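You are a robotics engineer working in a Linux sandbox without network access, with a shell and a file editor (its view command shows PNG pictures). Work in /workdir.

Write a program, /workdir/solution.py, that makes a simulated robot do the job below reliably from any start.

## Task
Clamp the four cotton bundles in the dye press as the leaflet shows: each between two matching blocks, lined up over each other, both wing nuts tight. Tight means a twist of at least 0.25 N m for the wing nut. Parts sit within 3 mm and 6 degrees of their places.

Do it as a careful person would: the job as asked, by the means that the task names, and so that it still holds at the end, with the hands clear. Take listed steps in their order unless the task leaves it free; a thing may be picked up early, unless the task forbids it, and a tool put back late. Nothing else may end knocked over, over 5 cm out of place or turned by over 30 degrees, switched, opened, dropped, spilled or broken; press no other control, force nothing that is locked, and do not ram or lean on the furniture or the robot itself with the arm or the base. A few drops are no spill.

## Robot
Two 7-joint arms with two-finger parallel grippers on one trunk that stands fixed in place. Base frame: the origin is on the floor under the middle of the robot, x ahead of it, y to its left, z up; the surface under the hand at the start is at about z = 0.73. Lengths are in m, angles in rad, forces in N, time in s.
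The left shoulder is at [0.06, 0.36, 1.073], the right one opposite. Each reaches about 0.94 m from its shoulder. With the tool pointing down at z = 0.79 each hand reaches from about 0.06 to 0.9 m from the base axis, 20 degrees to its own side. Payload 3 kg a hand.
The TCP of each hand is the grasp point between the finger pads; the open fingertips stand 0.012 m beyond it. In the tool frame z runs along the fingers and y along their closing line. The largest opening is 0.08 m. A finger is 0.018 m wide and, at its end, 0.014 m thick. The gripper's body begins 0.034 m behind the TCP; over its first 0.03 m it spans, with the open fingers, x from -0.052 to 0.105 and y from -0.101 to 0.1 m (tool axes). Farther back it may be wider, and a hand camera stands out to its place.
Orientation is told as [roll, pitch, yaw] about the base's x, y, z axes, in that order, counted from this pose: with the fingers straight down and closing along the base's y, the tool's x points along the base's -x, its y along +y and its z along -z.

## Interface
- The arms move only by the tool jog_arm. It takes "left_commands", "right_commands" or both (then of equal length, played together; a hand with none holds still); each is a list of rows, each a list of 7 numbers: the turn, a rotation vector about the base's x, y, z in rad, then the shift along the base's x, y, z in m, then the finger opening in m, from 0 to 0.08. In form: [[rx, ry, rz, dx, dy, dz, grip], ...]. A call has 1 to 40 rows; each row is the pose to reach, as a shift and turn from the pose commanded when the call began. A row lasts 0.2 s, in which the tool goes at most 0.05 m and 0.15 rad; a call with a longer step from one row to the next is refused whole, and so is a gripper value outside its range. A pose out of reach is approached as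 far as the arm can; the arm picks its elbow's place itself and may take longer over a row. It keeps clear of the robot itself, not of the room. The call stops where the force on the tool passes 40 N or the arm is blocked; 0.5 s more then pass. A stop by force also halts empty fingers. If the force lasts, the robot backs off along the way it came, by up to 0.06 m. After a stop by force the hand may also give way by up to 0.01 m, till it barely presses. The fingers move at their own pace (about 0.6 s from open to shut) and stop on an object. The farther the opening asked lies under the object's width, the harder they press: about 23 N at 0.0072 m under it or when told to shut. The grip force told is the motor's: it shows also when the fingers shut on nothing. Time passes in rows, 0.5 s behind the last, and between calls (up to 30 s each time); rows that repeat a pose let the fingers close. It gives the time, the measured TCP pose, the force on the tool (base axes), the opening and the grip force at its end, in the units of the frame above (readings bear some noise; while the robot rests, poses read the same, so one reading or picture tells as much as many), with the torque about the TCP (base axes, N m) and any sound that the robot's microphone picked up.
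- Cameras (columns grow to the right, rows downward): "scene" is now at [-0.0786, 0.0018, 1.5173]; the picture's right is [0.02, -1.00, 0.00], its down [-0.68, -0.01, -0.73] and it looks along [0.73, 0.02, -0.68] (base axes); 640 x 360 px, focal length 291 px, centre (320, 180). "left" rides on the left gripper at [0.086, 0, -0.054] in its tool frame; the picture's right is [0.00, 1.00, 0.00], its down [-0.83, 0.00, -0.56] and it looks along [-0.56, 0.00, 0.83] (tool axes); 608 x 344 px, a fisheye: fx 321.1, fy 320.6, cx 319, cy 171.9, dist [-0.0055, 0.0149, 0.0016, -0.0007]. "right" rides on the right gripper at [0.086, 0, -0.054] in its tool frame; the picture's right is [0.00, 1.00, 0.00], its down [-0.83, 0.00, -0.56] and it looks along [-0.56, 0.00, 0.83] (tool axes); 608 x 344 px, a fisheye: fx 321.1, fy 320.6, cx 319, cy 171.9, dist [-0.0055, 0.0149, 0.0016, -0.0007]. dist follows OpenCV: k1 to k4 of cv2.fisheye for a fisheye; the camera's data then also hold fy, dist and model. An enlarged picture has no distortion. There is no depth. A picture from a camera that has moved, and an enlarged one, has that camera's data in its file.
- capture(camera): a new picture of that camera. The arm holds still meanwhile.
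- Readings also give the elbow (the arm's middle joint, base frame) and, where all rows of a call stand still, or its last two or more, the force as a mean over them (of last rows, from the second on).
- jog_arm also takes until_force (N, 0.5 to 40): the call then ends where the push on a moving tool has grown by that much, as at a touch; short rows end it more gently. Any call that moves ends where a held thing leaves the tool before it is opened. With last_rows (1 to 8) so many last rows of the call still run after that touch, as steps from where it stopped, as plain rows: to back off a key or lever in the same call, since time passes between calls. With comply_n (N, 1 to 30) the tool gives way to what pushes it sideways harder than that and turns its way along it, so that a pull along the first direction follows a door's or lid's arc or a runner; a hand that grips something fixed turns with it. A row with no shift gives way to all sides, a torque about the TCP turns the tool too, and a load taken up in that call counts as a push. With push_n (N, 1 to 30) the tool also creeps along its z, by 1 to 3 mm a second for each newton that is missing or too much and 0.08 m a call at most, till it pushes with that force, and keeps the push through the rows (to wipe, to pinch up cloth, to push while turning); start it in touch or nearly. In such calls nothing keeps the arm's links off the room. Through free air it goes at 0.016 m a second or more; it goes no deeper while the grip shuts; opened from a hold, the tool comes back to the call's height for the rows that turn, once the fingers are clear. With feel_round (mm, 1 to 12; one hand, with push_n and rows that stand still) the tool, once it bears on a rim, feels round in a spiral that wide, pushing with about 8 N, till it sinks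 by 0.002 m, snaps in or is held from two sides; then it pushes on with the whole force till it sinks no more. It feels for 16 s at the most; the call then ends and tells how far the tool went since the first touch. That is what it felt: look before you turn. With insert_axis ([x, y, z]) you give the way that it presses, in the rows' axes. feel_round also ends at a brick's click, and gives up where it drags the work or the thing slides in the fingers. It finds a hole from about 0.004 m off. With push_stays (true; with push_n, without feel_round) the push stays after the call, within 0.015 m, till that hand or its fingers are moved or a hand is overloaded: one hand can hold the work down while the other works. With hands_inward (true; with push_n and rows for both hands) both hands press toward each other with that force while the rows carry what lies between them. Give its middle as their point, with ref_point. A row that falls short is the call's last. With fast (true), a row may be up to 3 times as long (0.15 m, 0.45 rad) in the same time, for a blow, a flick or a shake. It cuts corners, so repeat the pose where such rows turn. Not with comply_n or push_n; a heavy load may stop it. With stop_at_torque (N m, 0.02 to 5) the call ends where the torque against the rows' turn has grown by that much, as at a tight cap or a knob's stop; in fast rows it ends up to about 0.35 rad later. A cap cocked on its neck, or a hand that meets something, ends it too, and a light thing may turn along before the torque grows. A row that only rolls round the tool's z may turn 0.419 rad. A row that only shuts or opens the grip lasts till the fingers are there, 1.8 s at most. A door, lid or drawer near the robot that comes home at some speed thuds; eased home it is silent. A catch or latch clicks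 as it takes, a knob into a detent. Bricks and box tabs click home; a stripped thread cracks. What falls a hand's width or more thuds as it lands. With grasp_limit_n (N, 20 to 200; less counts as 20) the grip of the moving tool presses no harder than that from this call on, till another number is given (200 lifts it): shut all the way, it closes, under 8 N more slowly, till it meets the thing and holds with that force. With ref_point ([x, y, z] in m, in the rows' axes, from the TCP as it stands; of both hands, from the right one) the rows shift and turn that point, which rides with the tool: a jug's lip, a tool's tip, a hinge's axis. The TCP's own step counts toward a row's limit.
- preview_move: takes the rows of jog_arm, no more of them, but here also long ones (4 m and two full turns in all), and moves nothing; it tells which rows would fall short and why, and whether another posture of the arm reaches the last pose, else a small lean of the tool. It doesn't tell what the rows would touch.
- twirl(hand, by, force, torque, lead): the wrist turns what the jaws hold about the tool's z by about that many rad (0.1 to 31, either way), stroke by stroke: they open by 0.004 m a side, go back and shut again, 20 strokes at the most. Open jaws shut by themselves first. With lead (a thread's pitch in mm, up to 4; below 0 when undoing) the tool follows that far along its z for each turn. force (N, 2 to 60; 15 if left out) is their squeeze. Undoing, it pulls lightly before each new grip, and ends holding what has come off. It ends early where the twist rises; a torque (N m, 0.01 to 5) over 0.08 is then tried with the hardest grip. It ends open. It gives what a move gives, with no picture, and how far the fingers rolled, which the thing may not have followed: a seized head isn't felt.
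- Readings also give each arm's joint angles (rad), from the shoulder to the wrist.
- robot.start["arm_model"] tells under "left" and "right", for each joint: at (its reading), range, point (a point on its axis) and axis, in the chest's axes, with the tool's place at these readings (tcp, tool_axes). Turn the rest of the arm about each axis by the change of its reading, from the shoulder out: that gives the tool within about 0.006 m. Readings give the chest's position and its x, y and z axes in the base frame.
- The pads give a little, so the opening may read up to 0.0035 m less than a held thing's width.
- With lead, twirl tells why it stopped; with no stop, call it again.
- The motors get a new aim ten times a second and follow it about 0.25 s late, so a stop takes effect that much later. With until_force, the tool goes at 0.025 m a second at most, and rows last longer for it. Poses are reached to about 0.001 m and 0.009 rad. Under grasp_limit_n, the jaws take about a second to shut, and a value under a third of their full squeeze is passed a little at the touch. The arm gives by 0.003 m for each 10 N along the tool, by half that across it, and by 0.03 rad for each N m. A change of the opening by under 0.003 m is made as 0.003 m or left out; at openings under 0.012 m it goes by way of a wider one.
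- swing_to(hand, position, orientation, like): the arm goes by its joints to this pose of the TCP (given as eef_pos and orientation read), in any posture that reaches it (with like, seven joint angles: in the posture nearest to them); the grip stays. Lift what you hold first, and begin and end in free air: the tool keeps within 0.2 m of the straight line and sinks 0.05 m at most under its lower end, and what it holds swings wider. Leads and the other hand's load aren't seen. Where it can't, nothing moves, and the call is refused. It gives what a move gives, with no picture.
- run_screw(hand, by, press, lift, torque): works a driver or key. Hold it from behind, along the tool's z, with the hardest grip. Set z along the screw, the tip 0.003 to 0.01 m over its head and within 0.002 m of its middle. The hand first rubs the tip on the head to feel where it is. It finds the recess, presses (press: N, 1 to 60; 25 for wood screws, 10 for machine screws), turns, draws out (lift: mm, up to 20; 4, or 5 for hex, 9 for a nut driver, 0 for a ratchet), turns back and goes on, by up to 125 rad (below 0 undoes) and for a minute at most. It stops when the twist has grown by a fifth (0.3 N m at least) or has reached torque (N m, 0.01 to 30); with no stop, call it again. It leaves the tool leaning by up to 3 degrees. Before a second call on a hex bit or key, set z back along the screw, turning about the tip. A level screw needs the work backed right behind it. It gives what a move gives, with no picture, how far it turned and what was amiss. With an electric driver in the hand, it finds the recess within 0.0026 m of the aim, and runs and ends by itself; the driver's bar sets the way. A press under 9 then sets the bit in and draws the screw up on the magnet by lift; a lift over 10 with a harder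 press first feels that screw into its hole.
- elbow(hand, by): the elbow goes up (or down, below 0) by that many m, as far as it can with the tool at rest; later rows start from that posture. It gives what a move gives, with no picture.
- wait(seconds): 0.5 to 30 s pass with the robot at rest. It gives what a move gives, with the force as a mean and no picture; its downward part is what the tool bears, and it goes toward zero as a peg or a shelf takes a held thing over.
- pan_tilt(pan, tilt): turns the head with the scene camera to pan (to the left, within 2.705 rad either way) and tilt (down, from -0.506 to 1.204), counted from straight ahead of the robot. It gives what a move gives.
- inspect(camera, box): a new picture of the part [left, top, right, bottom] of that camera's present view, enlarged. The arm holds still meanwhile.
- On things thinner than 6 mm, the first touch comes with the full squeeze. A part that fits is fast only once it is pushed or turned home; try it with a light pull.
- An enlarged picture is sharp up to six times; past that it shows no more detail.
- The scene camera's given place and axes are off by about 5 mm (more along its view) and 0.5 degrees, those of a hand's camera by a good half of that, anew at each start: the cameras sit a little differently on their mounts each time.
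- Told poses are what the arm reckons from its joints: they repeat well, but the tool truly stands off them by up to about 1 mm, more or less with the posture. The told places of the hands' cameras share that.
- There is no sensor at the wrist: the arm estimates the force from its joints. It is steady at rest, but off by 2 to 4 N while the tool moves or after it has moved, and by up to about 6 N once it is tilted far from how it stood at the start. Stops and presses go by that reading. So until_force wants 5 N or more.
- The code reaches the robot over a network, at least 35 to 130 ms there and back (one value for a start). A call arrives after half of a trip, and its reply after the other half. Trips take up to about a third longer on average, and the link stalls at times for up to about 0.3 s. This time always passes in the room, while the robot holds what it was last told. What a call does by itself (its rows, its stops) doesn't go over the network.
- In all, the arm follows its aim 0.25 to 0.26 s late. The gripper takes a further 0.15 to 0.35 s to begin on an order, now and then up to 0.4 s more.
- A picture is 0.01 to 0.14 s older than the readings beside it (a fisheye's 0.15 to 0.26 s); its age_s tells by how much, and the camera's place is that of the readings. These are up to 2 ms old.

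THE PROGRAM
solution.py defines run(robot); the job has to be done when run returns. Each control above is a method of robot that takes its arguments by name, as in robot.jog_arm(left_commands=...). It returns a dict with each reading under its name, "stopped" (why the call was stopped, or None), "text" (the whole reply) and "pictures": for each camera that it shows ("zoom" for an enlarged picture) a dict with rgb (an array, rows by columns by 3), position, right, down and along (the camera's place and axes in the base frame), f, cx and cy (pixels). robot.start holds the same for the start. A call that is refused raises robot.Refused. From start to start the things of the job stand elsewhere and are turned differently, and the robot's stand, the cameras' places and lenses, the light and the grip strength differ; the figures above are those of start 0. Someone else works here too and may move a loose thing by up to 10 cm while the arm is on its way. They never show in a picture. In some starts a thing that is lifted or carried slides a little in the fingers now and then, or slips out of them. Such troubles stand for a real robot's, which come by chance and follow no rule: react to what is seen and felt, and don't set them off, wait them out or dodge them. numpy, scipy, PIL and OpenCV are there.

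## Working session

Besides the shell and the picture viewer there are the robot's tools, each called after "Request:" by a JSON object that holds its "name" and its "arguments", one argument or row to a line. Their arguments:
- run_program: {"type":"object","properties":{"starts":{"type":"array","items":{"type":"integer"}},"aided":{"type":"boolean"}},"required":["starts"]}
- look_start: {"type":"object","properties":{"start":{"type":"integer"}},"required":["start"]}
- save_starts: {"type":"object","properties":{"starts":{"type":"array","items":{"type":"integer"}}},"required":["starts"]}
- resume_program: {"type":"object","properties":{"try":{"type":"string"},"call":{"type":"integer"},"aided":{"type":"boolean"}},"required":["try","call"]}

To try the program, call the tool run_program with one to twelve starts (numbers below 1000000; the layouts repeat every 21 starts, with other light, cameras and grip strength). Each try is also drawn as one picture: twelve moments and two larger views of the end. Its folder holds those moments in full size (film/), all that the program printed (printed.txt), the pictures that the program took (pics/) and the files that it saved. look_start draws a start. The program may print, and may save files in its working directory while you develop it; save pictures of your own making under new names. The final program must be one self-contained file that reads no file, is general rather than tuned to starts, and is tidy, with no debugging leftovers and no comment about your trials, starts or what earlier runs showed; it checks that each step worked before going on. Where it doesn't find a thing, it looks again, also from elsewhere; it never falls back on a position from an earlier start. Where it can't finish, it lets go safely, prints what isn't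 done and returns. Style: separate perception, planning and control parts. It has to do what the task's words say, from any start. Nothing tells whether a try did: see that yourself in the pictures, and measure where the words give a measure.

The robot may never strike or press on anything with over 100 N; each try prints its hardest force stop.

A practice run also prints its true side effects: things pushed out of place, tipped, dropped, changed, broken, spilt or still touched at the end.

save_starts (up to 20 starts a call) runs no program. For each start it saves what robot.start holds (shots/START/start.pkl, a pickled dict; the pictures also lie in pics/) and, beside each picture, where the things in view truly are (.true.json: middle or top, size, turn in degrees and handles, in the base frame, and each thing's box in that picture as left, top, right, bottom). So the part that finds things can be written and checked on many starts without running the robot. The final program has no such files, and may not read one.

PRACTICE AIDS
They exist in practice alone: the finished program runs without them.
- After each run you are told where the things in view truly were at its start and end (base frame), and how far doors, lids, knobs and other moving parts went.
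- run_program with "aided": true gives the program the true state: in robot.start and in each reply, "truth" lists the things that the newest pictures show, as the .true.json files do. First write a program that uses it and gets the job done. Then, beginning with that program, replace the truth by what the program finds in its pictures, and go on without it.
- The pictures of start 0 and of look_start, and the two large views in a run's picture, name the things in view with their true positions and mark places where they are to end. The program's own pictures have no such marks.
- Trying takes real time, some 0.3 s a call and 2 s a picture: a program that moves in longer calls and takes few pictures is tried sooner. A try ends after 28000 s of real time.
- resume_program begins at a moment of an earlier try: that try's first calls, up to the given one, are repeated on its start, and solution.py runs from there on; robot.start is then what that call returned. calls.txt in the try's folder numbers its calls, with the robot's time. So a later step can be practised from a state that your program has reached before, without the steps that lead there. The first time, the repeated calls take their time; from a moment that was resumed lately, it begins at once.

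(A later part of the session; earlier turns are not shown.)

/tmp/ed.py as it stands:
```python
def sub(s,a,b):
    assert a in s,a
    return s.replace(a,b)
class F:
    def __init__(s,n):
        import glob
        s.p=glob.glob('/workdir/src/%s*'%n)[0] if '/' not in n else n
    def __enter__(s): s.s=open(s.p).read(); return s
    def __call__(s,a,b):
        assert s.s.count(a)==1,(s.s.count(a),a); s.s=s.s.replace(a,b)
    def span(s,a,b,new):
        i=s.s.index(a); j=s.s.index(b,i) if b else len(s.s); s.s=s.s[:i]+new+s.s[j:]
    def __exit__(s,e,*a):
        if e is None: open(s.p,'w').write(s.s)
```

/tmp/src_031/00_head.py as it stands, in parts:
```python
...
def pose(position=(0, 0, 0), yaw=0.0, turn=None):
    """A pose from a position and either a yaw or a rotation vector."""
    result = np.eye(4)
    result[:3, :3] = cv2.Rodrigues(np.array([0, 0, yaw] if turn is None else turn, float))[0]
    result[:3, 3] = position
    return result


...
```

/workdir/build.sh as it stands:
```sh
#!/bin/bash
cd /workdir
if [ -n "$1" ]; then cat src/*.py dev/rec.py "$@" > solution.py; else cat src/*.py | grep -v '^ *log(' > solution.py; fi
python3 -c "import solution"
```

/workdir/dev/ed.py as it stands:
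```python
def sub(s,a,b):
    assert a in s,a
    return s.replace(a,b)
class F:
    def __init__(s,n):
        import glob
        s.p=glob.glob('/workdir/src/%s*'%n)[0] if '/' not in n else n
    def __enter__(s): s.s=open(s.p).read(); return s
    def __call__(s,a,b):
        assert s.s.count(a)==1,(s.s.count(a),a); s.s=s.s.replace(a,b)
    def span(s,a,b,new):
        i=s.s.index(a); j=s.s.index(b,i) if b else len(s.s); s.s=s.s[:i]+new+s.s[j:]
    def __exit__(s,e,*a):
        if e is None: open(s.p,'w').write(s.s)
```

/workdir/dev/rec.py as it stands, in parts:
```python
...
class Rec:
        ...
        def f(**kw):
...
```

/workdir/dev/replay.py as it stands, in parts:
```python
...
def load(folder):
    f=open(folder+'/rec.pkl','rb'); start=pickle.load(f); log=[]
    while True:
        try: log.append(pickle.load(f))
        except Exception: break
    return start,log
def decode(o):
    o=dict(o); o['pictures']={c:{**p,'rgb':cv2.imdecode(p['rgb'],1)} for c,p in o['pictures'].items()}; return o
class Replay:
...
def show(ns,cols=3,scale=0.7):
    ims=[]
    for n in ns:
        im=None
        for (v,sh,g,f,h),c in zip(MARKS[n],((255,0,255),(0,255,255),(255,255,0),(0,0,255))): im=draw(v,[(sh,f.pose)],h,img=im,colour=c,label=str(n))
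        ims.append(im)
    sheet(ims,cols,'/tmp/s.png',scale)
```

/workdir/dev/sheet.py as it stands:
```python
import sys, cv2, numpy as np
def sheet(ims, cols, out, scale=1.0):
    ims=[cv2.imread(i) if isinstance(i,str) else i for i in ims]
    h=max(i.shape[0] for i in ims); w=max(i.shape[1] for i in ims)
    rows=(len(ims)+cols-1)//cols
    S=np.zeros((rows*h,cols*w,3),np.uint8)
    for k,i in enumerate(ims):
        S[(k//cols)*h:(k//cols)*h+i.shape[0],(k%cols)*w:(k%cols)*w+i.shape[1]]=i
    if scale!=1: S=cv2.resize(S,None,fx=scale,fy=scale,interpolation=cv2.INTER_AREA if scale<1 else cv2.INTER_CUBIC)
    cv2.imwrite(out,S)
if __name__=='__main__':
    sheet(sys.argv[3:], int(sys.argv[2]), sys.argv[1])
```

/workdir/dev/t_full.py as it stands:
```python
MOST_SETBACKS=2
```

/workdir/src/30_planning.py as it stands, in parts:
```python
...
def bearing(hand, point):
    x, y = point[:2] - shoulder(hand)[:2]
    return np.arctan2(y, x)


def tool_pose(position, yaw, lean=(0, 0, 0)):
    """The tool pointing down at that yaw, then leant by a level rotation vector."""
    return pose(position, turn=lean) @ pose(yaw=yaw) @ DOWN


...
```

```bash
cd /workdir && cut -c1-140 runs/034_start2/log.txt | grep -v "width\|held"
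```

```text
5 whole press 0.86/828 [-0.5 0.5 -1.0] [0.0 0.0 -0.1]
6 press 0.96/393 [-0.3 -0.2 -0.3] [0.0 0.0 0.0]
6 top 1.00/83 [-0.2 -1.9 -0.0] [0.3 0.6 0.7]
6 top 0.99/86 [0.2 0.2 -0.0] [-0.1 0.7 -0.2]
9 ACTION MOVE square block left g0 (0.823 0.353 0.739 y-45 t0)->(0.703 0.355 0.739 y-60 t0)
12 seen 1.00/90 [0.1 -1.3 0.0] [0.0 0.0 0.3]
17 seen 1.00/64 [0.4 -0.3 0.0] [-0.0 0.0 -0.1]
17 seen 1.00/63 [-0.6 0.4 0.5] [0.5 0.5 0.1]
27 seen 1.00/90 [0.5 -1.0 0.0] [-0.0 0.0 0.1]
27 ACTION MOVE round block left g0 (0.823 0.275 0.739 y59 t0)->(0.745 0.514 0.730 y59 t0)
30 seen 1.00/62 [0.1 0.5 0.0] [0.0 -0.0 0.0]
35 seen 1.00/37 [-0.1 0.9 0.0] [0.0 -0.0 0.0]
35 seen 1.00/37 [-0.4 -0.8 0.7] [-0.8 0.4 0.0]
45 seen 1.00/62 [-0.4 -0.0 -0.0] [-0.0 0.0 0.0]
45 ACTION DRAG middle board left (0.923 0.210 0.765 y-166 t44)->(0.745 0.258 0.764 y-164 t25)
49 seen 1.00/199 [-0.8 -0.5 0.0] [0.0 0.0 0.0]
51 pressing [-1.3 2.1 2.8] [0.6 0.7 2.9]
52 dragged [5.9 -0.3 7.4] [2.0 -0.3 4.9]
58 scene middle board 1.00/446 [793.6 358.1 739.0] [0.0 0.0 -118.0]
58 ACTION MOUNT 6 middle board left g0 (0.794 0.358 0.739 y-117 t0)->(0.715 -0.031 0.807 y-92 t0)
61 press 0.96/210 [0.4 -0.2 0.9] [0.0 0.0 0.1]
64 seen 0.96/255 [-0.6 -1.1 0.0] [-0.0 0.0 0.0]
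69 seen 0.81/188 [-0.4 -0.5 0.0] [-0.0 0.0 0.1]
69 seen 1.00/184 [0.4 0.6 0.6] [-0.0 0.3 -0.1]
74 press 0.95/380 [-0.5 0.7 -0.3] [0.0 -0.0 -0.0]
74 seen 1.00/305 [-0.0 0.9 -0.0] [-0.0 0.0 0.1]
74 top 1.00/83 [4.0 -2.1 0.0] [0.1 0.3 -0.4]
74 top 1.00/86 [0.7 0.2 0.0] [0.0 0.2 0.0]
74 TROUBLE what the middle board is to lie on has been moved
82 whole press 0.91/759 [-0.4 0.5 -0.6] [-0.0 0.0 -0.0]
83 press 0.94/393 [-0.1 -0.2 -0.2] [0.0 0.0 -0.0]
83 top 0.86/130 [-0.6 -0.4 -0.0] [0.2 -0.1 -0.5]
83 top 0.99/86 [0.2 0.1 -0.0] [-0.2 0.8 -0.3]
87 scene middle board 1.00/446 [793.4 358.1 739.0] [0.0 0.0 -118.1]
87 ACTION MOUNT 4 triangle block right g1 (0.722 0.008 0.794 y-93 t0)->(0.717 0.011 0.793 y-92 t0)
90 seen 1.00/83 [-0.0 0.1 0.0] [0.0 -0.0 -0.4]
95 seen 0.98/56 [0.0 0.2 -0.0] [-0.0 -0.0 0.1]
95 seen 1.00/56 [0.1 0.6 -0.4] [0.6 -0.5 -0.5]
99 press 0.98/110 [0.8 -0.0 0.4] [0.0 0.0 0.0]
99 top 1.00/106 [-1.5 -0.3 0.0] [0.1 0.2 -0.4]
101 lowered False -0.1 [-0.6 0.4 3.1]
105 top 1.00/83 [0.3 0.6 0.1] [0.1 -0.2 -0.4]
105 ACTION MOUNT 6 middle board left g0 (0.793 0.358 0.739 y-118 t0)->(0.716 -0.031 0.807 y-92 t0)
110 press 0.98/211 [-0.3 -0.0 0.5] [0.0 0.0 0.1]
113 seen 0.96/255 [-0.8 -1.1 0.0] [-0.0 0.0 0.1]
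118 seen 0.70/188 [-0.1 -0.8 0.0] [-0.0 0.0 -0.1]
118 seen 1.00/185 [0.4 1.0 0.8] [-0.0 0.2 0.1]
123 press 0.99/381 [-0.7 0.2 -0.2] [-0.0 -0.0 -0.0]
123 seen 0.99/308 [0.1 1.6 0.0] [-0.0 0.0 0.3]
123 top 1.00/86 [0.6 0.2 0.0] [0.2 0.4 -0.3]
123 top 1.00/83 [0.5 0.8 -0.0] [0.1 0.4 0.0]
128 lowered False -0.3 [-0.5 1.7 0.1]
132 top 0.99/240 [-0.5 -0.9 -0.1] [0.0 0.0 0.2]
```

```bash
cd /workdir && pkill -f plan_sim; PYTHONPATH=dev python3 - <<'E'
from ed import *
with F('30') as f:
    f('TRAILS = (0.15, 0.24)  # a dragged plank swings about a point between these distances behind the hook','TRAILS = (0.35, 0.2, 0.7)  # how far behind the hook a dragged plank pivots: likely, at least, at most')
    f('''    tools = [tool_pose(hole, bearing(hand, hole) + np.pi) @ pose(turn=(0, lean, 0)) @ pose(yaw=0.4 * side) @ pose(-corner)
             for lean in np.arange(0.45, 0.9, 0.04)]''','''    upright = tool_pose(hole, bearing(hand, hole) + np.pi)
    tools = [upright @ pose(turn=(0, lean, 0)) @ pose(yaw=side * 0.28 / lean) @ pose(-corner)
             for lean in np.linspace(0.45, 0.78, 12)]''')
E
echo "MOST_SETBACKS=3" > dev/t_full.py; ./build.sh dev/t_full.py; timeout 550 python3 dev/plan_sim.py '(2,4,6)'
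```

```text
2 [0.864 0.025] -90 n 30 t 6/46 (l:was) (r:was) (r:win*) (r:win) (r:cot) WALK(0.700,-0.030,-90) L L R R L L (l:rou) (l:squ) DRAG-mid123 L L L R R L L (r:win*) DRAG-cla134 R L R R (r:win*) R
4 [ 0.83 -0.04] -90 n 31 t 10/63 (l:was) (l:rou) (r:was) (r:win*) (r:win*) WALK(0.710,-0.030,-90) L L R R L L (l:rou) (l:squ) (l:was) DRAG-mid86 L L L R R L L DRAG-cla79 R L R (r:win*) R (r:win*) R
6 [ 0.872 -0.006] -90 n 33 t 9/54 (l:rou) (r:was*) (r:was) (r:was) (l:win*) (r:win*) WALK(0.710,-0.030,-90) L (l:tri*) L R R L L (l:rou) (l:squ) (l:squ) DRAG-mid162 L L L R R L L (r:was) DRAG-cla142 R R R L (r:win*) R
```

Request:
{"name": "run_program", "arguments": {
  "starts": [1,3,4,6,7,9,23,29]
}}

```text
start 1: the program ran to its end; ended at 1320 s after 868 calls; force stops 0; side effects: none; picture: runs/035_start1/film.png
truly, at the start (base frame, m): press base middle [0.72, 0.054, 0.817], turned -90.0 degrees; middle board middle [0.778, 0.355, 0.745], turned -90.0 degrees; clamp bar middle [0.782, -0.245, 0.746], turned -90.0 degrees; triangle block middle [0.592, 0.302, 0.746], turned -90.0 degrees; triangle block middle [0.682, 0.223, 0.746], turned -120.0 degrees; cotton bundle middle [0.587, -0.187, 0.748], turned -96.0 degrees; hexagon block middle [0.677, 0.459, 0.746], turned -65.0 degrees; hexagon block middle [0.588, 0.38, 0.746], turned -95.0 degrees; cotton bundle middle [0.588, -0.287, 0.748], turned -92.0 degrees; round block middle [0.678, 0.303, 0.746], turned -40.0 degrees; round block middle [0.589, 0.224, 0.746], turned -70.0 degrees; cotton bundle middle [0.682, -0.186, 0.748], turned -88.0 degrees; square block middle [0.587, 0.458, 0.746], turned -15.0 degrees; square block middle [0.678, 0.381, 0.746], turned -45.0 degrees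; cotton bundle middle [0.683, -0.286, 0.748], turned -84.0 degrees; thick washer middle [0.637, -0.045, 0.743], turned 179.0 degrees
truly, at the end (base frame, m): press base middle [0.718, 0.054, 0.817], turned -90.0 degrees; middle board middle [0.719, 0.054, 0.813], turned -90.0 degrees; clamp bar middle [0.717, 0.055, 0.869], turned -91.0 degrees; triangle block middle [0.723, 0.095, 0.767], turned -91.0 degrees; triangle block middle [0.718, 0.099, 0.8], turned 30.0 degrees; cotton bundle middle [0.718, 0.094, 0.784], turned 0.0 degrees; hexagon block middle [0.718, 0.012, 0.8], turned -90.0 degrees; hexagon block middle [0.718, 0.013, 0.767], turned -91.0 degrees; cotton bundle middle [0.718, 0.011, 0.838], turned -90.0 degrees; round block middle [0.717, 0.095, 0.855], turned -40.0 degrees; round block middle [0.719, 0.096, 0.822], turned -70.0 degrees; cotton bundle middle [0.718, 0.013, 0.784], turned -90.0 degrees; square block middle [0.718, 0.011, 0.822], turned 0.0 degrees; square block middle [0.718, 0.012, 0.855], turned -90.0 degrees; cotton bundle middle [0.718, 0.093, 0.838], turned 0.0 degrees; thick washer middle [0.716, -0.054, 0.88], turned 179.0 degrees
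Looking again: stopped in row 2 (left hand): the held thing left the tool; the commanded pose is now the measured one
RESULT True 18
cpu 45

start 3: the program ran to its end; ended at 1317 s after 875 calls; force stops 0; side effects: none; picture: runs/035_start3/film.png
truly, at the start (base frame, m): press base middle [0.777, -0.035, 0.817], turned -90.0 degrees; middle board middle [0.837, 0.265, 0.745], turned -90.0 degrees; clamp bar middle [0.836, -0.335, 0.746], turned -90.0 degrees; triangle block middle [0.651, 0.214, 0.746], turned -90.0 degrees; triangle block middle [0.74, 0.134, 0.746], turned -120.0 degrees; cotton bundle middle [0.641, -0.275, 0.748], turned -96.0 degrees; hexagon block middle [0.737, 0.37, 0.746], turned -65.0 degrees; hexagon block middle [0.647, 0.292, 0.746], turned -95.0 degrees; cotton bundle middle [0.641, -0.375, 0.748], turned -92.0 degrees; round block middle [0.737, 0.214, 0.746], turned -40.0 degrees; round block middle [0.647, 0.136, 0.746], turned -70.0 degrees; cotton bundle middle [0.736, -0.275, 0.748], turned -88.0 degrees; square block middle [0.647, 0.37, 0.746], turned -15.0 degrees; square block middle [0.737, 0.292, 0.746], turned -45.0 degrees; cotton bundle middle [0.736, -0.375, 0.748], turned -84.0 degrees; thick washer middle [0.687, -0.13, 0.743], turned 24.0 degrees
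truly, at the end (base frame, m): press base middle [0.713, -0.026, 0.817], turned -90.0 degrees; middle board middle [0.712, -0.027, 0.814], turned -90.0 degrees; clamp bar middle [0.712, -0.026, 0.87], turned -90.0 degrees; triangle block middle [0.717, 0.016, 0.768], turned -91.0 degrees; triangle block middle [0.718, 0.016, 0.8], turned -90.0 degrees; cotton bundle middle [0.714, -0.067, 0.784], turned -90.0 degrees; hexagon block middle [0.715, -0.066, 0.8], turned -90.0 degrees; hexagon block middle [0.714, -0.068, 0.767], turned -89.0 degrees; cotton bundle middle [0.805, -0.031, 0.756], turned -81.0 degrees; round block middle [0.713, 0.015, 0.822], turned -42.0 degrees; round block middle [0.712, 0.014, 0.855], turned -69.0 degrees; cotton bundle middle [0.713, 0.015, 0.784], turned -90.0 degrees; square block middle [0.713, -0.068, 0.823], turned 0.0 degrees; square block middle [0.854, -0.027, 0.746], turned -113.0 degrees; cotton bundle middle [0.713, 0.016, 0.838], turned -89.0 degrees; thick washer middle [0.711, 0.082, 0.878], turned 21.0 degrees
Looking again: the washer isn't where it was expected
RESULT True 18
cpu 85

start 4: the program ran to its end; ended at 1581 s after 999 calls; force stops 0; side effects: none; picture: runs/035_start4/film.png
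truly, at the start (base frame, m): press base middle [0.83, -0.04, 0.817], turned -90.0 degrees; middle board middle [0.888, 0.26, 0.745], turned -90.0 degrees; clamp bar middle [0.891, -0.34, 0.746], turned -90.0 degrees; triangle block middle [0.702, 0.209, 0.746], turned -90.0 degrees; triangle block middle [0.792, 0.129, 0.746], turned -120.0 degrees; cotton bundle middle [0.696, -0.281, 0.748], turned -96.0 degrees; hexagon block middle [0.788, 0.365, 0.746], turned -65.0 degrees; hexagon block middle [0.698, 0.287, 0.746], turned -95.0 degrees; cotton bundle middle [0.696, -0.381, 0.748], turned -92.0 degrees; round block middle [0.788, 0.209, 0.746], turned -40.0 degrees; round block middle [0.699, 0.131, 0.746], turned -70.0 degrees; cotton bundle middle [0.791, -0.28, 0.748], turned -88.0 degrees; square block middle [0.698, 0.365, 0.746], turned -15.0 degrees; square block middle [0.788, 0.287, 0.746], turned -45.0 degrees; cotton bundle middle [0.791, -0.38, 0.748], turned -84.0 degrees; thick washer middle [0.698, 0.011, 0.743], turned 71.0 degrees
truly, at the end (base frame, m): press base middle [0.715, -0.033, 0.817], turned -88.0 degrees; middle board middle [0.716, -0.032, 0.813], turned -88.0 degrees; clamp bar middle [0.716, -0.034, 0.869], turned -88.0 degrees; triangle block middle [0.718, 0.008, 0.767], turned -88.0 degrees; triangle block middle [0.712, 0.0, 0.8], turned 150.0 degrees; cotton bundle middle [0.714, 0.005, 0.784], turned -89.0 degrees; hexagon block middle [0.717, -0.074, 0.8], turned -88.0 degrees; hexagon block middle [0.717, -0.074, 0.767], turned -88.0 degrees; cotton bundle middle [0.808, -0.025, 0.748], turned -90.0 degrees; round block middle [0.715, 0.011, 0.822], turned -16.0 degrees; round block middle [0.857, -0.024,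 0.746], turned -104.0 degrees; cotton bundle middle [0.717, -0.074, 0.784], turned -88.0 degrees; square block middle [0.718, -0.07, 0.855], turned 2.0 degrees; square block middle [0.717, -0.073, 0.822], turned 2.0 degrees; cotton bundle middle [0.717, -0.073, 0.838], turned -88.0 degrees; thick washer middle [0.712, 0.074, 0.882], turned 72.0 degrees
Looking again: the wing nut isn't where it was expected
RESULT True 18
cpu 91

start 6: the program ran to its end; ended at 982 s after 582 calls; force stops 1, the hardest at 77 N; side effects: none; picture: runs/035_start6/film.png
truly, at the start (base frame, m): press base middle [0.872, -0.006, 0.817], turned -90.0 degrees; middle board middle [0.934, 0.294, 0.745], turned -90.0 degrees; clamp bar middle [0.929, -0.306, 0.746], turned -90.0 degrees; triangle block middle [0.747, 0.244, 0.746], turned -90.0 degrees; triangle block middle [0.836, 0.163, 0.746], turned -120.0 degrees; cotton bundle middle [0.735, -0.245, 0.748], turned -96.0 degrees; hexagon block middle [0.835, 0.399, 0.746], turned -65.0 degrees; hexagon block middle [0.744, 0.322, 0.746], turned -95.0 degrees; cotton bundle middle [0.734, -0.345, 0.748], turned -92.0 degrees; round block middle [0.833, 0.243, 0.746], turned -40.0 degrees; round block middle [0.743, 0.166, 0.746], turned -70.0 degrees; cotton bundle middle [0.83, -0.246, 0.748], turned -88.0 degrees; square block middle [0.745, 0.4, 0.746], turned -15.0 degrees; square block middle [0.834, 0.321, 0.746], turned -45.0 degrees; cotton bundle middle [0.829, -0.346, 0.748], turned -84.0 degrees; thick washer middle [0.781, -0.061, 0.743], turned -144.0 degrees
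truly, at the end (base frame, m): press base middle [0.722, -0.026, 0.817], turned -93.0 degrees; middle board middle [0.722, -0.026, 0.819], turned -93.0 degrees; clamp bar middle [0.929, -0.306, 0.746], turned -90.0 degrees; triangle block middle [0.728, 0.015, 0.767], turned -93.0 degrees; triangle block middle [0.723, 0.019, 0.8], turned 27.0 degrees; cotton bundle middle [0.725, 0.014, 0.784], turned -92.0 degrees; hexagon block middle [0.721, -0.067, 0.802], turned -93.0 degrees; hexagon block middle [0.72, -0.067, 0.767], turned -93.0 degrees; cotton bundle middle [0.72, -0.065, 0.784], turned -92.0 degrees; round block middle [0.724, 0.01, 0.864], turned -43.0 degrees; round block middle [0.725, 0.015, 0.832], turned -57.0 degrees; cotton bundle middle [0.721, -0.069, 0.84], turned -93.0 degrees; square block middle [0.721, -0.068, 0.824], turned -3.0 degrees; square block middle [0.717, -0.071, 0.856], turned -93.0 degrees; cotton bundle middle [0.725, 0.011, 0.848], turned -93.0 degrees; thick washer middle [0.745, -0.42, 0.743], turned -144.0 degrees
Looking again: the wing nut isn't where it was expected
Looking again: the hexagon block isn't where it was expected
Looking again: stopped in row 4 (left hand): the held thing left the tool; the commanded pose is now the measured one
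Looking again: stopped in row 36 (right hand): the arm was blocked; the commanded pose is now the measured one
Looking again: stopped in row 36 (right hand): the force on the tool passed its limit at 77 N (the readings are from after the stop); the commanded pose is now the measured one
Looking again: stopped in row 36 (right hand): the arm was blocked; the commanded pose is now the measured one
Looking again: the arm fell short of its aim
RESULT False 13
cpu 91

start 7: the program ran to its end; ended at 1303 s after 852 calls; force stops 0; side effects: none; picture: runs/035_start7/film.png
truly, at the start (base frame, m): press base middle [0.778, -0.004, 0.817], turned -89.0 degrees; middle board middle [0.831, 0.298, 0.745], turned -89.0 degrees; clamp bar middle [0.845, -0.302, 0.746], turned -89.0 degrees; triangle block middle [0.646, 0.243, 0.746], turned -89.0 degrees; triangle block middle [0.737, 0.165, 0.746], turned -119.0 degrees; cotton bundle middle [0.648, -0.247, 0.748], turned -95.0 degrees; hexagon block middle [0.728, 0.4, 0.746], turned -64.0 degrees; hexagon block middle [0.64, 0.32, 0.746], turned -94.0 degrees; cotton bundle middle [0.651, -0.347, 0.748], turned -91.0 degrees; round block middle [0.732, 0.245, 0.746], turned -39.0 degrees; round block middle [0.644, 0.164, 0.746], turned -69.0 degrees; cotton bundle middle [0.743, -0.244, 0.748], turned -87.0 degrees; square block middle [0.638, 0.398, 0.746], turned -14.0 degrees; square block middle [0.73, 0.322, 0.746], turned -44.0 degrees; cotton bundle middle [0.746, -0.344, 0.748], turned -83.0 degrees; thick washer middle [0.625, 0.063, 0.743], turned 145.0 degrees
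truly, at the end (base frame, m): press base middle [0.733, 0.001, 0.817], turned -90.0 degrees; middle board middle [0.733, 0.0, 0.813], turned -90.0 degrees; clamp bar middle [0.732, 0.001, 0.868], turned -90.0 degrees; triangle block middle [0.737, 0.042, 0.767], turned -90.0 degrees; triangle block middle [0.737, 0.042, 0.8], turned -90.0 degrees; cotton bundle middle [0.733, -0.04, 0.784], turned -90.0 degrees; hexagon block middle [0.733, -0.041, 0.8], turned -89.0 degrees; hexagon block middle [0.733, -0.041, 0.767], turned -89.0 degrees; cotton bundle middle [0.733, 0.042, 0.838], turned -89.0 degrees; round block middle [0.733, 0.042, 0.855], turned -38.0 degrees; round block middle [0.733, 0.042, 0.822], turned -68.0 degrees; cotton bundle middle [0.733, 0.042, 0.784], turned -90.0 degrees; square block middle [0.734, -0.041, 0.822], turned 0.0 degrees; square block middle [0.733, -0.042, 0.854], turned 0.0 degrees; cotton bundle middle [0.734, -0.041, 0.838], turned -90.0 degrees; thick washer middle [0.732, 0.109, 0.879], turned 145.0 degrees
RESULT True 18
cpu 61

start 9: the program ran to its end; ended at 1327 s after 859 calls; force stops 0; side effects: none; picture: runs/035_start9/film.png
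truly, at the start (base frame, m): press base middle [0.79, 0.024, 0.817], turned 174.0 degrees; middle board middle [0.827, 0.294, 0.745], turned -89.0 degrees; clamp bar middle [0.838, -0.306, 0.746], turned -89.0 degrees; triangle block middle [0.642, 0.24, 0.746], turned -89.0 degrees; triangle block middle [0.733, 0.162, 0.746], turned -119.0 degrees; cotton bundle middle [0.642, -0.249, 0.748], turned -95.0 degrees; hexagon block middle [0.725, 0.397, 0.746], turned -64.0 degrees; hexagon block middle [0.637, 0.318, 0.746], turned -94.0 degrees; cotton bundle middle [0.644, -0.349, 0.748], turned -91.0 degrees; round block middle [0.728, 0.241, 0.746], turned -39.0 degrees; round block middle [0.64, 0.162, 0.746], turned -69.0 degrees; cotton bundle middle [0.737, -0.248, 0.748], turned -87.0 degrees; square block middle [0.635, 0.396, 0.746], turned -14.0 degrees; square block middle [0.727, 0.319, 0.746], turned -44.0 degrees; cotton bundle middle [0.739, -0.347, 0.748], turned -83.0 degrees; thick washer middle [0.69, -0.084, 0.743], turned -38.0 degrees
truly, at the end (base frame, m): press base middle [0.718, -0.031, 0.817], turned -86.0 degrees; middle board middle [0.718, -0.03, 0.813], turned -86.0 degrees; clamp bar middle [0.717, -0.03, 0.868], turned -86.0 degrees; triangle block middle [0.719, 0.011, 0.767], turned -86.0 degrees; triangle block middle [0.714, 0.014, 0.8], turned 34.0 degrees; cotton bundle middle [0.721, -0.072, 0.784], turned -86.0 degrees; hexagon block middle [0.721, -0.073, 0.8], turned -86.0 degrees; hexagon block middle [0.721, -0.073, 0.767], turned -86.0 degrees; cotton bundle middle [0.721, -0.073, 0.838], turned -86.0 degrees; round block middle [0.715, 0.01, 0.855], turned -35.0 degrees; round block middle [0.715, 0.011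, 0.822], turned -65.0 degrees; cotton bundle middle [0.715, 0.01, 0.784], turned -86.0 degrees; square block middle [0.721, -0.074, 0.855], turned 4.0 degrees; square block middle [0.722, -0.072, 0.822], turned -86.0 degrees; cotton bundle middle [0.715, 0.009, 0.838], turned -86.0 degrees; thick washer middle [0.71, 0.076, 0.879], turned -19.0 degrees
Looking again: stopped in row 10 (right hand): the held thing left the tool; the commanded pose is now the measured one
Looking again: stopped in row 4 (left hand): the held thing left the tool; the commanded pose is now the measured one
Looking again: stopped in row 28 (right hand): the held thing left the tool; the commanded pose is now the measured one
RESULT True 18
cpu 72

start 23: the program ran to its end; ended at 1872 s after 1127 calls; force stops 0; side effects: none; picture: runs/035_start23/film.png
truly, at the start (base frame, m): press base middle [0.864, 0.025, 0.817], turned -90.0 degrees; middle board middle [0.923, 0.325, 0.745], turned -90.0 degrees; clamp bar middle [0.924, -0.275, 0.746], turned -90.0 degrees; triangle block middle [0.737, 0.273, 0.746], turned -90.0 degrees; triangle block middle [0.827, 0.194, 0.746], turned -120.0 degrees; cotton bundle middle [0.729, -0.216, 0.748], turned -96.0 degrees; hexagon block middle [0.823, 0.43, 0.746], turned -65.0 degrees; hexagon block middle [0.733, 0.351, 0.746], turned -95.0 degrees; cotton bundle middle [0.73, -0.316, 0.748], turned -92.0 degrees; round block middle [0.823, 0.274, 0.746], turned -40.0 degrees; round block middle [0.733, 0.195, 0.746], turned -70.0 degrees; cotton bundle middle [0.824, -0.215, 0.748], turned -88.0 degrees; square block middle [0.733, 0.429, 0.746], turned -15.0 degrees; square block middle [0.823, 0.352,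 0.746], turned -45.0 degrees; cotton bundle middle [0.825, -0.315, 0.748], turned -84.0 degrees; thick washer middle [0.677, 0.165, 0.743], turned 100.0 degrees
truly, at the end (base frame, m): press base middle [0.733, -0.001, 0.817], turned -91.0 degrees; middle board middle [0.734, -0.001, 0.813], turned -91.0 degrees; clamp bar middle [0.734, 0.0, 0.868], turned -91.0 degrees; triangle block middle [0.738, 0.041, 0.767], turned -91.0 degrees; triangle block middle [0.738, 0.042, 0.8], turned -91.0 degrees; cotton bundle middle [0.734, 0.04, 0.784], turned -91.0 degrees; hexagon block middle [0.733, -0.042, 0.8], turned -90.0 degrees; hexagon block middle [0.733, -0.043, 0.767], turned -91.0 degrees; cotton bundle middle [0.733, -0.042, 0.784], turned -91.0 degrees; round block middle [0.733, 0.041, 0.855], turned -41.0 degrees; round block middle [0.735, 0.041, 0.822], turned -86.0 degrees; cotton bundle middle [0.733, -0.043, 0.838], turned -91.0 degrees; square block middle [0.734, -0.044, 0.854], turned -1.0 degrees; square block middle [0.734, -0.042, 0.822], turned -91.0 degrees; cotton bundle middle [0.734, 0.04, 0.838], turned -91.0 degrees; thick washer middle [0.735, 0.107, 0.88], turned 98.0 degrees
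Looking again: what the clamp bar is to lie on has been moved
Looking again: what the clamp bar is to lie on has been moved
Looking again: the wing nut isn't where it was expected
RESULT True 18
cpu 240

start 29: the program ran to its end; ended at 1117 s after 722 calls; force stops 0; side effects: none; picture: runs/035_start29/film.png
truly, at the start (base frame, m): press base middle [0.717, -0.037, 0.817], turned -89.0 degrees; middle board middle [0.774, 0.264, 0.745], turned -89.0 degrees; clamp bar middle [0.78, -0.336, 0.746], turned -89.0 degrees; triangle block middle [0.588, 0.211, 0.746], turned -89.0 degrees; triangle block middle [0.679, 0.132, 0.746], turned -119.0 degrees; cotton bundle middle [0.585, -0.278, 0.748], turned -95.0 degrees; hexagon block middle [0.673, 0.368, 0.746], turned -64.0 degrees; hexagon block middle [0.584, 0.289, 0.746], turned -94.0 degrees; cotton bundle middle [0.586, -0.378, 0.748], turned -91.0 degrees; round block middle [0.675, 0.212, 0.746], turned -39.0 degrees; round block middle [0.585, 0.133, 0.746], turned -69.0 degrees; cotton bundle middle [0.68, -0.277, 0.748], turned -87.0 degrees; square block middle [0.583, 0.367, 0.746], turned -14.0 degrees; square block middle [0.674, 0.29, 0.746], turned -44.0 degrees; cotton bundle middle [0.681, -0.377, 0.748], turned -83.0 degrees; thick washer middle [0.538, -0.18, 0.743], turned -136.0 degrees
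truly, at the end (base frame, m): press base middle [0.717, -0.036, 0.817], turned -90.0 degrees; middle board middle [0.717, -0.036, 0.813], turned -90.0 degrees; clamp bar middle [0.717, -0.037, 0.868], turned -90.0 degrees; triangle block middle [0.721, 0.005, 0.767], turned -90.0 degrees; triangle block middle [0.716, 0.008, 0.8], turned 31.0 degrees; cotton bundle middle [0.718, -0.078, 0.784], turned -90.0 degrees; hexagon block middle [0.717, -0.078, 0.8], turned -90.0 degrees; hexagon block middle [0.718, -0.078, 0.767], turned -89.0 degrees; cotton bundle middle [0.717, -0.078, 0.838], turned -90.0 degrees; round block middle [0.716, 0.005, 0.855], turned -39.0 degrees; round block middle [0.718, 0.005, 0.822], turned -69.0 degrees; cotton bundle middle [0.717, 0.004, 0.784], turned -90.0 degrees; square block middle [0.718, -0.078, 0.822], turned 1.0 degrees; square block middle [0.717, -0.079, 0.854], turned 0.0 degrees; cotton bundle middle [0.716, 0.004, 0.838], turned -90.0 degrees; thick washer middle [0.717, -0.144, 0.879], turned -129.0 degrees
RESULT True 18
cpu 34
```

```bash
cd /workdir
for s in 3 4; do echo == $s; awk '/MOUNT 12/{p=1} p' runs/035_start$s/log.txt | grep -v "width\|twist\|held\| seen 1.00\| seen 0.9" | cut -c1-120 | head -48; done
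```

```text
== 3
456 ACTION MOUNT 12 square block left g0 (0.737 0.293 0.739 y-45 t0)->(0.715 -0.071 0.847 y-88 t0)
468 press 1.00/28 [0.3 -0.0 0.1] [-0.0 0.0 0.0]
468 top 0.98/92 [-0.1 0.6 0.1] [0.3 -0.1 -0.3]
470 lowered False 0.3 [-0.3 -0.3 2.1]
474 top 1.00/90 [-0.0 0.4 -0.0] [0.2 -0.0 0.2]
474 ACTION MOUNT 13 clamp bar right g1 (0.837 -0.334 0.739 y-90 t0)->(0.715 -0.029 0.861 y-88 t0)
479 press 0.99/166 [0.0 0.3 -0.0] [-0.0 0.0 0.0]
492 press 0.95/293 [-0.3 0.6 -0.2] [-0.0 -0.0 0.0]
492 top 1.00/259 [1.0 -0.0 -0.0] [-0.1 0.7 -0.2]
492 top 0.99/81 [0.5 0.1 -0.0] [-0.3 0.6 -0.0]
497 lowered False 0.2 [-0.5 0.5 1.4]
501 top 1.00/148 [0.1 0.5 -0.1] [-0.0 0.0 -0.0]
501 ACTION MOUNT 14 washer left g0 (0.620 -0.006 0.739 y0 t0)->(0.713 0.079 0.875 y1 t0)
515 press 0.86/228 [-0.3 0.2 -0.2] [0.0 -0.0 0.0]
515 top 0.99/270 [0.2 0.2 -0.1] [-0.1 -0.1 -0.1]
518 press 1.00/32 [-0.1 0.1 0.0] [-0.0 -0.0 0.0]
520 lowered False -0.3 [-1.7 -1.1 1.0]
524 top 1.00/263 [0.5 0.2 -0.1] [-0.1 -0.3 -0.2]
524 ACTION MOUNT 15 washer right g0 (0.660 -0.450 0.739 y135 t0)->(0.717 -0.137 0.875 y136 t0)
538 press 0.77/290 [0.2 -0.2 0.0] [0.0 -0.0 -0.0]
538 top 0.96/247 [-0.0 0.4 -0.0] [-0.0 -1.1 -0.0]
541 press 0.97/37 [0.1 0.1 -0.1] [-0.0 0.0 0.0]
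543 lowered False 0.0 [0.0 0.2 2.2]
547 top 0.99/263 [-0.1 0.8 0.0] [0.0 -1.0 -0.1]
547 ACTION MOUNT 16 wing nut left g0 (0.612 -0.078 0.739 y30 t0)->(0.713 0.079 0.883 y31 t0)
561 press 0.91/222 [-0.0 0.3 0.0] [0.0 -0.0 0.0]
561 top 0.98/263 [0.3 0.4 -0.1] [-0.2 -0.1 -0.3]
564 press 0.94/49 [-0.4 -0.1 -0.1] [0.0 -0.0 -0.0]
567 stop stopped in row 10 (left hand): the force on the tool changed by as much as was asked; the commanded pose now li
567 nut set -3.7 [-3.5 0.2 0.6]
571 nut turned -4.9 [-1.4 -0.6 -1.0] 0.09
575 nut 1.00/156 [0.0 -0.1 8.1] [0.5 -0.3 74.2]
575 ACTION MOUNT 17 wing nut right g1 (0.613 -0.151 0.739 y-29 t0)->(0.717 -0.137 0.883 y-28 t0)
590 press 0.99/222 [-0.0 -0.1 0.0] [0.0 -0.0 0.0]
590 top 1.00/220 [0.4 0.3 -0.1] [0.1 0.2 -0.0]
593 press 1.00/56 [0.2 -0.1 0.1] [0.0 0.0 -0.0]
597 stop stopped in row 13 (right hand): the force on the tool changed by as much as was asked; the commanded pose now l
597 nut set -6.3 [0.7 -0.8 0.7]
601 nut turned -7.3 [0.0 -0.9 1.6] 0.26
605 nut 0.98/154 [0.3 0.1 6.1] [-0.0 -0.1 161.3]
608 press 0.93/254 [-0.2 -0.2 -0.0] [-0.0 -0.0 0.0]
609 nut 0.99/158 [0.1 -0.3 6.0] [-0.4 0.9 161.7]
621 press 0.72/280 [0.3 0.3 0.1] [-0.0 0.0 0.0]
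622 nut 0.99/159 [-0.2 -0.1 8.0] [0.1 -0.6 74.1]
645 nut 0.99/146 [-0.1 -0.1 6.1] [0.7 -0.5 91.3]
667 nut 0.97/146 [-0.1 -0.3 3.4] [-0.1 -0.4 91.8]
685 nut 0.99/146 [-0.2 -0.4 1.8] [0.7 -0.2 91.7]
692 press 0.72/281 [-0.7 0.3 -0.1] [-0.0 -0.0 0.1]
== 4
478 ACTION MOUNT 12 square block left g0 (0.697 0.365 0.739 y-104 t0)->(0.718 -0.072 0.847 y-88 t0)
491 press 1.00/27 [0.0 -0.1 -0.0] [0.0 0.0 0.0]
491 top 0.99/94 [0.2 -0.5 0.1] [0.4 -0.0 -0.3]
493 lowered False -0.1 [-1.5 0.0 4.6]
497 top 1.00/90 [0.5 0.7 0.1] [0.5 0.1 -0.0]
497 ACTION DRAG clamp bar right (0.897 -0.225 0.766 y155 t27)->(0.818 -0.226 0.766 y153 t25)
504 pressing [0.0 -2.0 2.0] [0.4 0.2 2.7]
505 dragged [1.6 -1.3 3.2] [1.6 0.2 2.8]
511 scene clamp bar 0.99/357 [848.5 -334.9 739.0] [0.0 0.0 108.3]
512 missing ['wing nut']
516 right wing nut 0.89/169 [725.5 -538.9 737.8] [-20.4 -119.0 -118.9]
516 ACTION MOUNT 13 clamp bar right g0 (0.849 -0.335 0.739 y108 t0)->(0.717 -0.030 0.861 y91 t0)
519 press 0.96/168 [0.2 -0.2 -0.3] [-0.0 0.0 -0.0]
529 seen 0.87/95 [-0.4 0.6 -0.0] [0.0 0.0 -0.0]
534 press 0.93/292 [-0.4 0.2 0.0] [-0.0 -0.0 -0.0]
534 top 0.90/260 [0.9 0.1 0.0] [-0.1 0.6 -0.4]
534 top 1.00/83 [1.7 0.7 -0.0] [0.0 0.5 0.0]
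539 lowered False 0.5 [0.9 -1.4 -0.4]
543 top 1.00/150 [-0.3 0.7 -0.1] [-0.1 0.0 -0.1]
543 ACTION MOUNT 14 washer left g0 (0.751 0.335 0.739 y74 t0)->(0.713 0.078 0.875 y76 t0)
557 press 1.00/58 [-0.3 0.2 0.5] [0.0 0.0 -0.0]
560 press 1.00/38 [0.3 0.0 0.1] [-0.0 0.0 0.0]
562 lowered False -0.5 [-1.5 0.3 1.3]
566 ACTION MOVE washer right g0 (0.612 0.009 0.739 y-179 t39)->(0.689 -0.230 0.739 y105 t0)
586 ACTION MOUNT 15 washer right g0 (0.689 -0.230 0.739 y105 t0)->(0.720 -0.138 0.876 y106 t0)
598 press 0.98/184 [0.1 -0.0 -0.5] [0.0 0.0 0.0]
601 press 0.97/39 [0.4 -0.0 -0.1] [0.0 0.0 0.0]
603 lowered False -0.3 [-0.2 -2.4 0.1]
607 top 0.97/133 [-0.2 1.0 -0.0] [0.2 0.1 -0.2]
607 ACTION MOUNT 16 wing nut right g1 (0.693 -0.464 0.739 y-89 t0)->(0.713 0.078 0.883 y-88 t0)
621 press 0.99/185 [0.5 -0.1 -0.0] [-0.0 0.0 -0.0]
621 top 0.91/186 [-0.1 0.2 -0.0] [0.0 -2.5 -0.1]
624 press 0.98/56 [0.1 0.4 -0.1] [-0.0 0.0 -0.0]
628 stop stopped in row 10 (right hand): the force on the tool changed by as much as was asked; the commanded pose now l
628 nut set -4.0 [0.4 -0.7 0.3]
632 nut turned -5.3 [0.8 -0.5 -0.2] 0.05
636 nut 0.98/155 [-0.1 0.1 7.7] [-0.1 -0.1 -4.1]
636 ACTION MOVE wing nut right g7 (0.726 -0.539 0.738 y177 t90)->(0.726 -0.526 0.743 y180 t32)
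654 ACTION MOUNT 17 wing nut right g0 (0.726 -0.528 0.730 y20 t0)->(0.720 -0.138 0.883 y31 t0)
666 press 0.99/222 [-0.5 0.5 0.1] [-0.0 -0.0 0.1]
666 top 1.00/259 [-0.1 0.3 -0.1] [0.1 0.3 -0.0]
669 press 1.00/56 [-0.1 -0.3 -0.0] [0.0 -0.0 0.0]
673 stop stopped in row 12 (right hand): the force on the tool changed by as much as was asked; the commanded pose now l
673 nut set -6.0 [-0.5 -0.4 -2.1]
677 nut turned -7.3 [-0.8 -0.5 0.7] -0.07
681 nut 0.96/155 [-0.2 -0.0 6.4] [0.3 1.2 25.4]
684 press 0.93/280 [-0.2 -0.4 -0.1] [0.0 -0.0 -0.1]
685 nut 0.97/159 [-0.1 -0.0 6.0] [0.2 0.2 25.4]
```

```bash
cd /workdir && for s in 3 4; do echo == $s; awk '/MOUNT 17/{p=1} p' runs/035_start$s/log.txt | grep  "twist\| nut \|press" | awk '$2=="twist"{printf "%s/%s ",$3,$4;next}{printf "|%s %s %s %s ",$1,$2,$3,$6}' ; echo; done; python3 - <<'E'
import sys; sys.path.insert(0,'dev')
from replay import *
ims=[]
for s,ns in ((3,(492,515,538,561,590,608)),(4,(534,557,598,621,666,684))):
    st,log=load('runs/035_start%d'%s)
    for n in ns:
        p=decode(log[n-1][2])['pictures']['zoom']; im=np.ascontiguousarray(p['rgb'][:,:,::-1]); cv2.putText(im,str(n),(4,30),0,1.1,(0,255,255),2); ims.append(im)
sheet(ims,6,'/tmp/s.png',0.42)
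E
```

```text
== 3
|575 ACTION MOUNT nut |590 press 0.99/222 0.0] |593 press 1.00/56 0.1] |597 nut set -0.8 |601 nut turned -0.9 |605 nut 0.98/154 6.1] |608 press 0.93/254 -0.0] |609 nut 0.99/158 6.0] 2.07/0.28 |621 press 0.72/280 0.1] |622 nut 0.99/159 8.0] 2.84/-0.07 3.14/-0.18 3.14/-0.18 3.14/0.07 |645 nut 0.99/146 6.1] 3.14/-0.05 3.14/-0.11 3.14/0.05 3.14/-0.08 |667 nut 0.97/146 3.4] 3.14/-0.03 3.14/0.04 3.14/-0.06 |685 nut 0.99/146 1.8] |692 press 0.72/281 -0.1] |693 nut 0.99/167 0.8] 0.30/-0.15 0.30/-0.17 0.30/-0.12 0.30/-0.17 0.30/-0.19 0.30/-0.07 0.30/-0.08 0.30/-0.05 0.30/0.00 0.30/-0.05 0.14/-0.07 |716 press 0.94/234 0.1] |717 nut 0.97/160 5.7] 0.30/0.14 0.30/0.17 0.30/0.24 0.12/0.24 0.12/0.20 0.12/0.28 0.12/0.20 0.12/0.18 0.30/0.25 0.12/0.37 0.12/0.32 0.12/0.07 0.30/0.18 0.30/0.13 0.30/0.09 0.08/0.25 |744 press 0.77/281 0.1] |745 nut 0.97/168 0.6] 0.30/-0.08 0.30/-0.08 0.30/-0.18 0.30/0.00 0.30/0.15 0.30/-0.03 0.30/-0.03 0.30/-0.02 0.30/0.05 0.30/-0.03 0.14/-0.12 |768 press 0.95/235 -0.1] |769 nut 0.96/160 5.0] 0.30/0.17 0.30/0.23 0.12/0.27 0.12/0.36 0.12/0.41 |785 press 0.80/280 -0.0] |786 nut 0.96/168 -0.1] 0.30/0.17 0.30/0.04 0.30/0.03 0.30/0.08 0.30/-0.04 0.30/-0.03 0.30/-0.02 0.30/0.18 0.30/0.09 0.30/0.10 0.14/0.03 |809 press 0.95/234 0.0] |810 nut 0.99/159 5.0] 0.12/0.38 0.12/0.26 0.12/0.08 0.12/0.14 0.12/0.16 0.12/0.24 0.12/0.20 0.12/0.24 0.12/0.34 0.12/0.26 0.12/0.30 0.12/0.32 0.12/0.41 |834 press 0.85/282 -0.0] |835 nut 0.95/161 -0.3] 0.30/0.92 |847 press 0.62/235 -0.0] |848 nut 0.86/168 1.1] 0.12/0.01 0.12/0.14 0.12/0.18 0.12/0.30 0.12/0.49 |864 press 0.62/281 -0.0] |865 nut 0.91/159 1.4] 0.12/0.43 
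== 4
|654 ACTION MOUNT nut |666 press 0.99/222 0.1] |669 press 1.00/56 -0.0] |673 nut set -0.4 |677 nut turned -0.5 |681 nut 0.96/155 6.4] |684 press 0.93/280 -0.1] |685 nut 0.97/159 6.0] 2.84/-0.11 3.14/-0.06 3.14/-0.12 3.14/-0.12 |708 nut 0.99/143 3.6] 3.14/-0.14 3.14/-0.10 3.14/-0.07 |725 nut 0.99/143 1.6] |731 press 0.86/280 0.0] |732 nut 0.99/159 8.2] 3.14/0.10 3.14/0.06 3.14/0.29 |754 press 0.85/281 0.0] |755 nut 0.96/159 6.4] 0.30/0.06 0.30/0.06 0.30/0.18 0.30/0.12 0.30/-0.08 0.30/0.17 0.30/0.12 0.30/0.06 0.30/0.24 0.12/0.19 0.30/0.20 |777 press 0.97/280 -0.1] |778 nut 0.99/159 1.7] 0.30/-0.05 0.30/-0.13 0.30/-0.10 0.30/-0.11 0.30/-0.07 0.30/-0.05 0.30/-0.19 0.30/-0.10 0.30/-0.07 0.30/-0.08 0.14/-0.08 |800 press 0.84/280 0.0] |801 nut 0.94/159 5.5] 0.30/0.13 0.30/0.10 0.30/0.22 0.12/0.12 0.30/0.12 0.30/0.16 0.30/0.10 0.30/0.14 0.30/0.15 0.30/0.15 0.30/0.05 |823 press 0.98/259 -0.1] |824 nut 0.99/160 1.3] 0.30/-0.07 0.30/0.04 0.30/-0.11 0.30/-0.14 0.30/-0.05 0.30/0.09 0.30/-0.12 0.30/-0.11 0.30/-0.19 0.30/-0.09 0.14/0.00 |846 press 0.80/281 0.3] |847 nut 0.97/160 5.1] 0.30/0.17 0.30/0.11 0.30/0.19 0.30/0.17 0.30/0.15 0.30/0.18 0.30/0.12 0.30/0.03 0.30/0.17 0.30/0.16 0.14/0.13 |869 press 0.97/258 -0.3] |870 nut 0.97/159 0.6] 0.30/-0.19 0.30/-0.08 0.30/-0.07 0.30/-0.11 0.30/-0.09 0.30/-0.10 0.30/-0.11 0.30/-0.15 0.30/0.06 0.30/-0.03 0.14/-0.11 |892 press 0.83/280 0.1] |893 nut 0.97/159 4.5] 0.30/0.30 0.12/0.21 0.12/0.13 0.30/0.10 0.30/0.06 0.30/0.06 0.30/0.23 0.12/0.18 0.30/0.19 0.30/0.13 0.30/0.07 0.30/0.20 0.08/0.18 |917 press 0.96/281 0.1] |918 nut 0.96/159 -0.0] 0.30/-0.06 0.30/-0.14 0.30/-0.04 0.30/-0.11 0.30/-0.20 0.30/-0.10 0.30/-0.13 0.30/-0.06 0.30/-0.12 0.30/-0.11 0.14/0.17 |940 press 0.77/281 0.1] |941 nut 0.98/166 3.9] 0.30/0.46 |953 press 0.96/279 -0.3]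 |954 nut 0.90/169 -0.7] 0.30/0.53 |966 press 0.81/280 0.1] |967 nut 0.96/169 3.9] 0.12/0.27 0.12/0.32 0.12/0.26 0.12/0.37 0.12/0.36 0.12/0.32 0.12/0.39 0.12/0.34 0.12/0.43 |987 press 0.96/280 -0.2] |988 nut 0.93/169 -0.5] 0.12/0.08 0.12/0.60 
```

View /tmp/s.png

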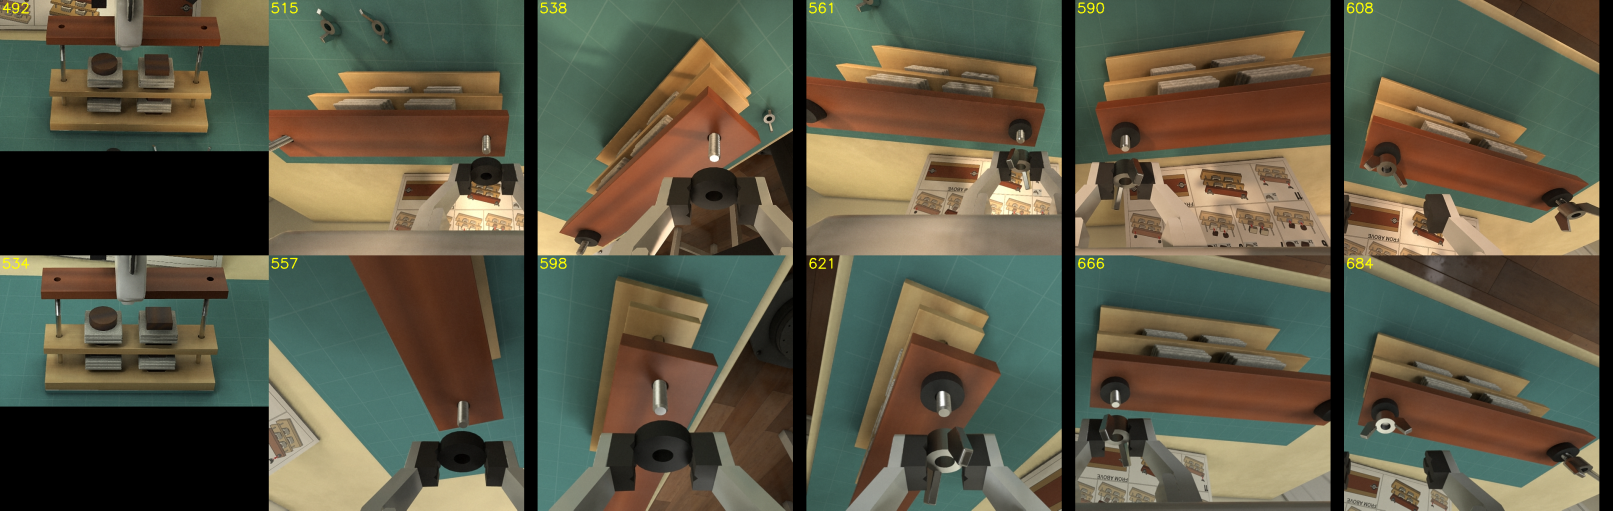

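```bash
cd /workdir && grep -h "stop " runs/035_start3/log.txt runs/035_start4/log.txt | cut -c1-200 | grep -v "changed by as much"; python3 - <<'E'
import sys; sys.path.insert(0,'dev')
from replay import *
ims=[]
for s,ns in ((3,(768,809,834,847,864)),(4,(917,940,953,966,987))):
    st,log=load('runs/035_start%d'%s)
    for n in ns:
        p=decode(log[n-1][2])['pictures']['zoom']; im=np.ascontiguousarray(p['rgb'][:,:,::-1]); cv2.putText(im,str(n),(4,30),0,1.1,(0,255,255),2); ims.append(im)
sheet(ims,5,'/tmp/s.png',0.52)
E
```

```text
(no output)
```

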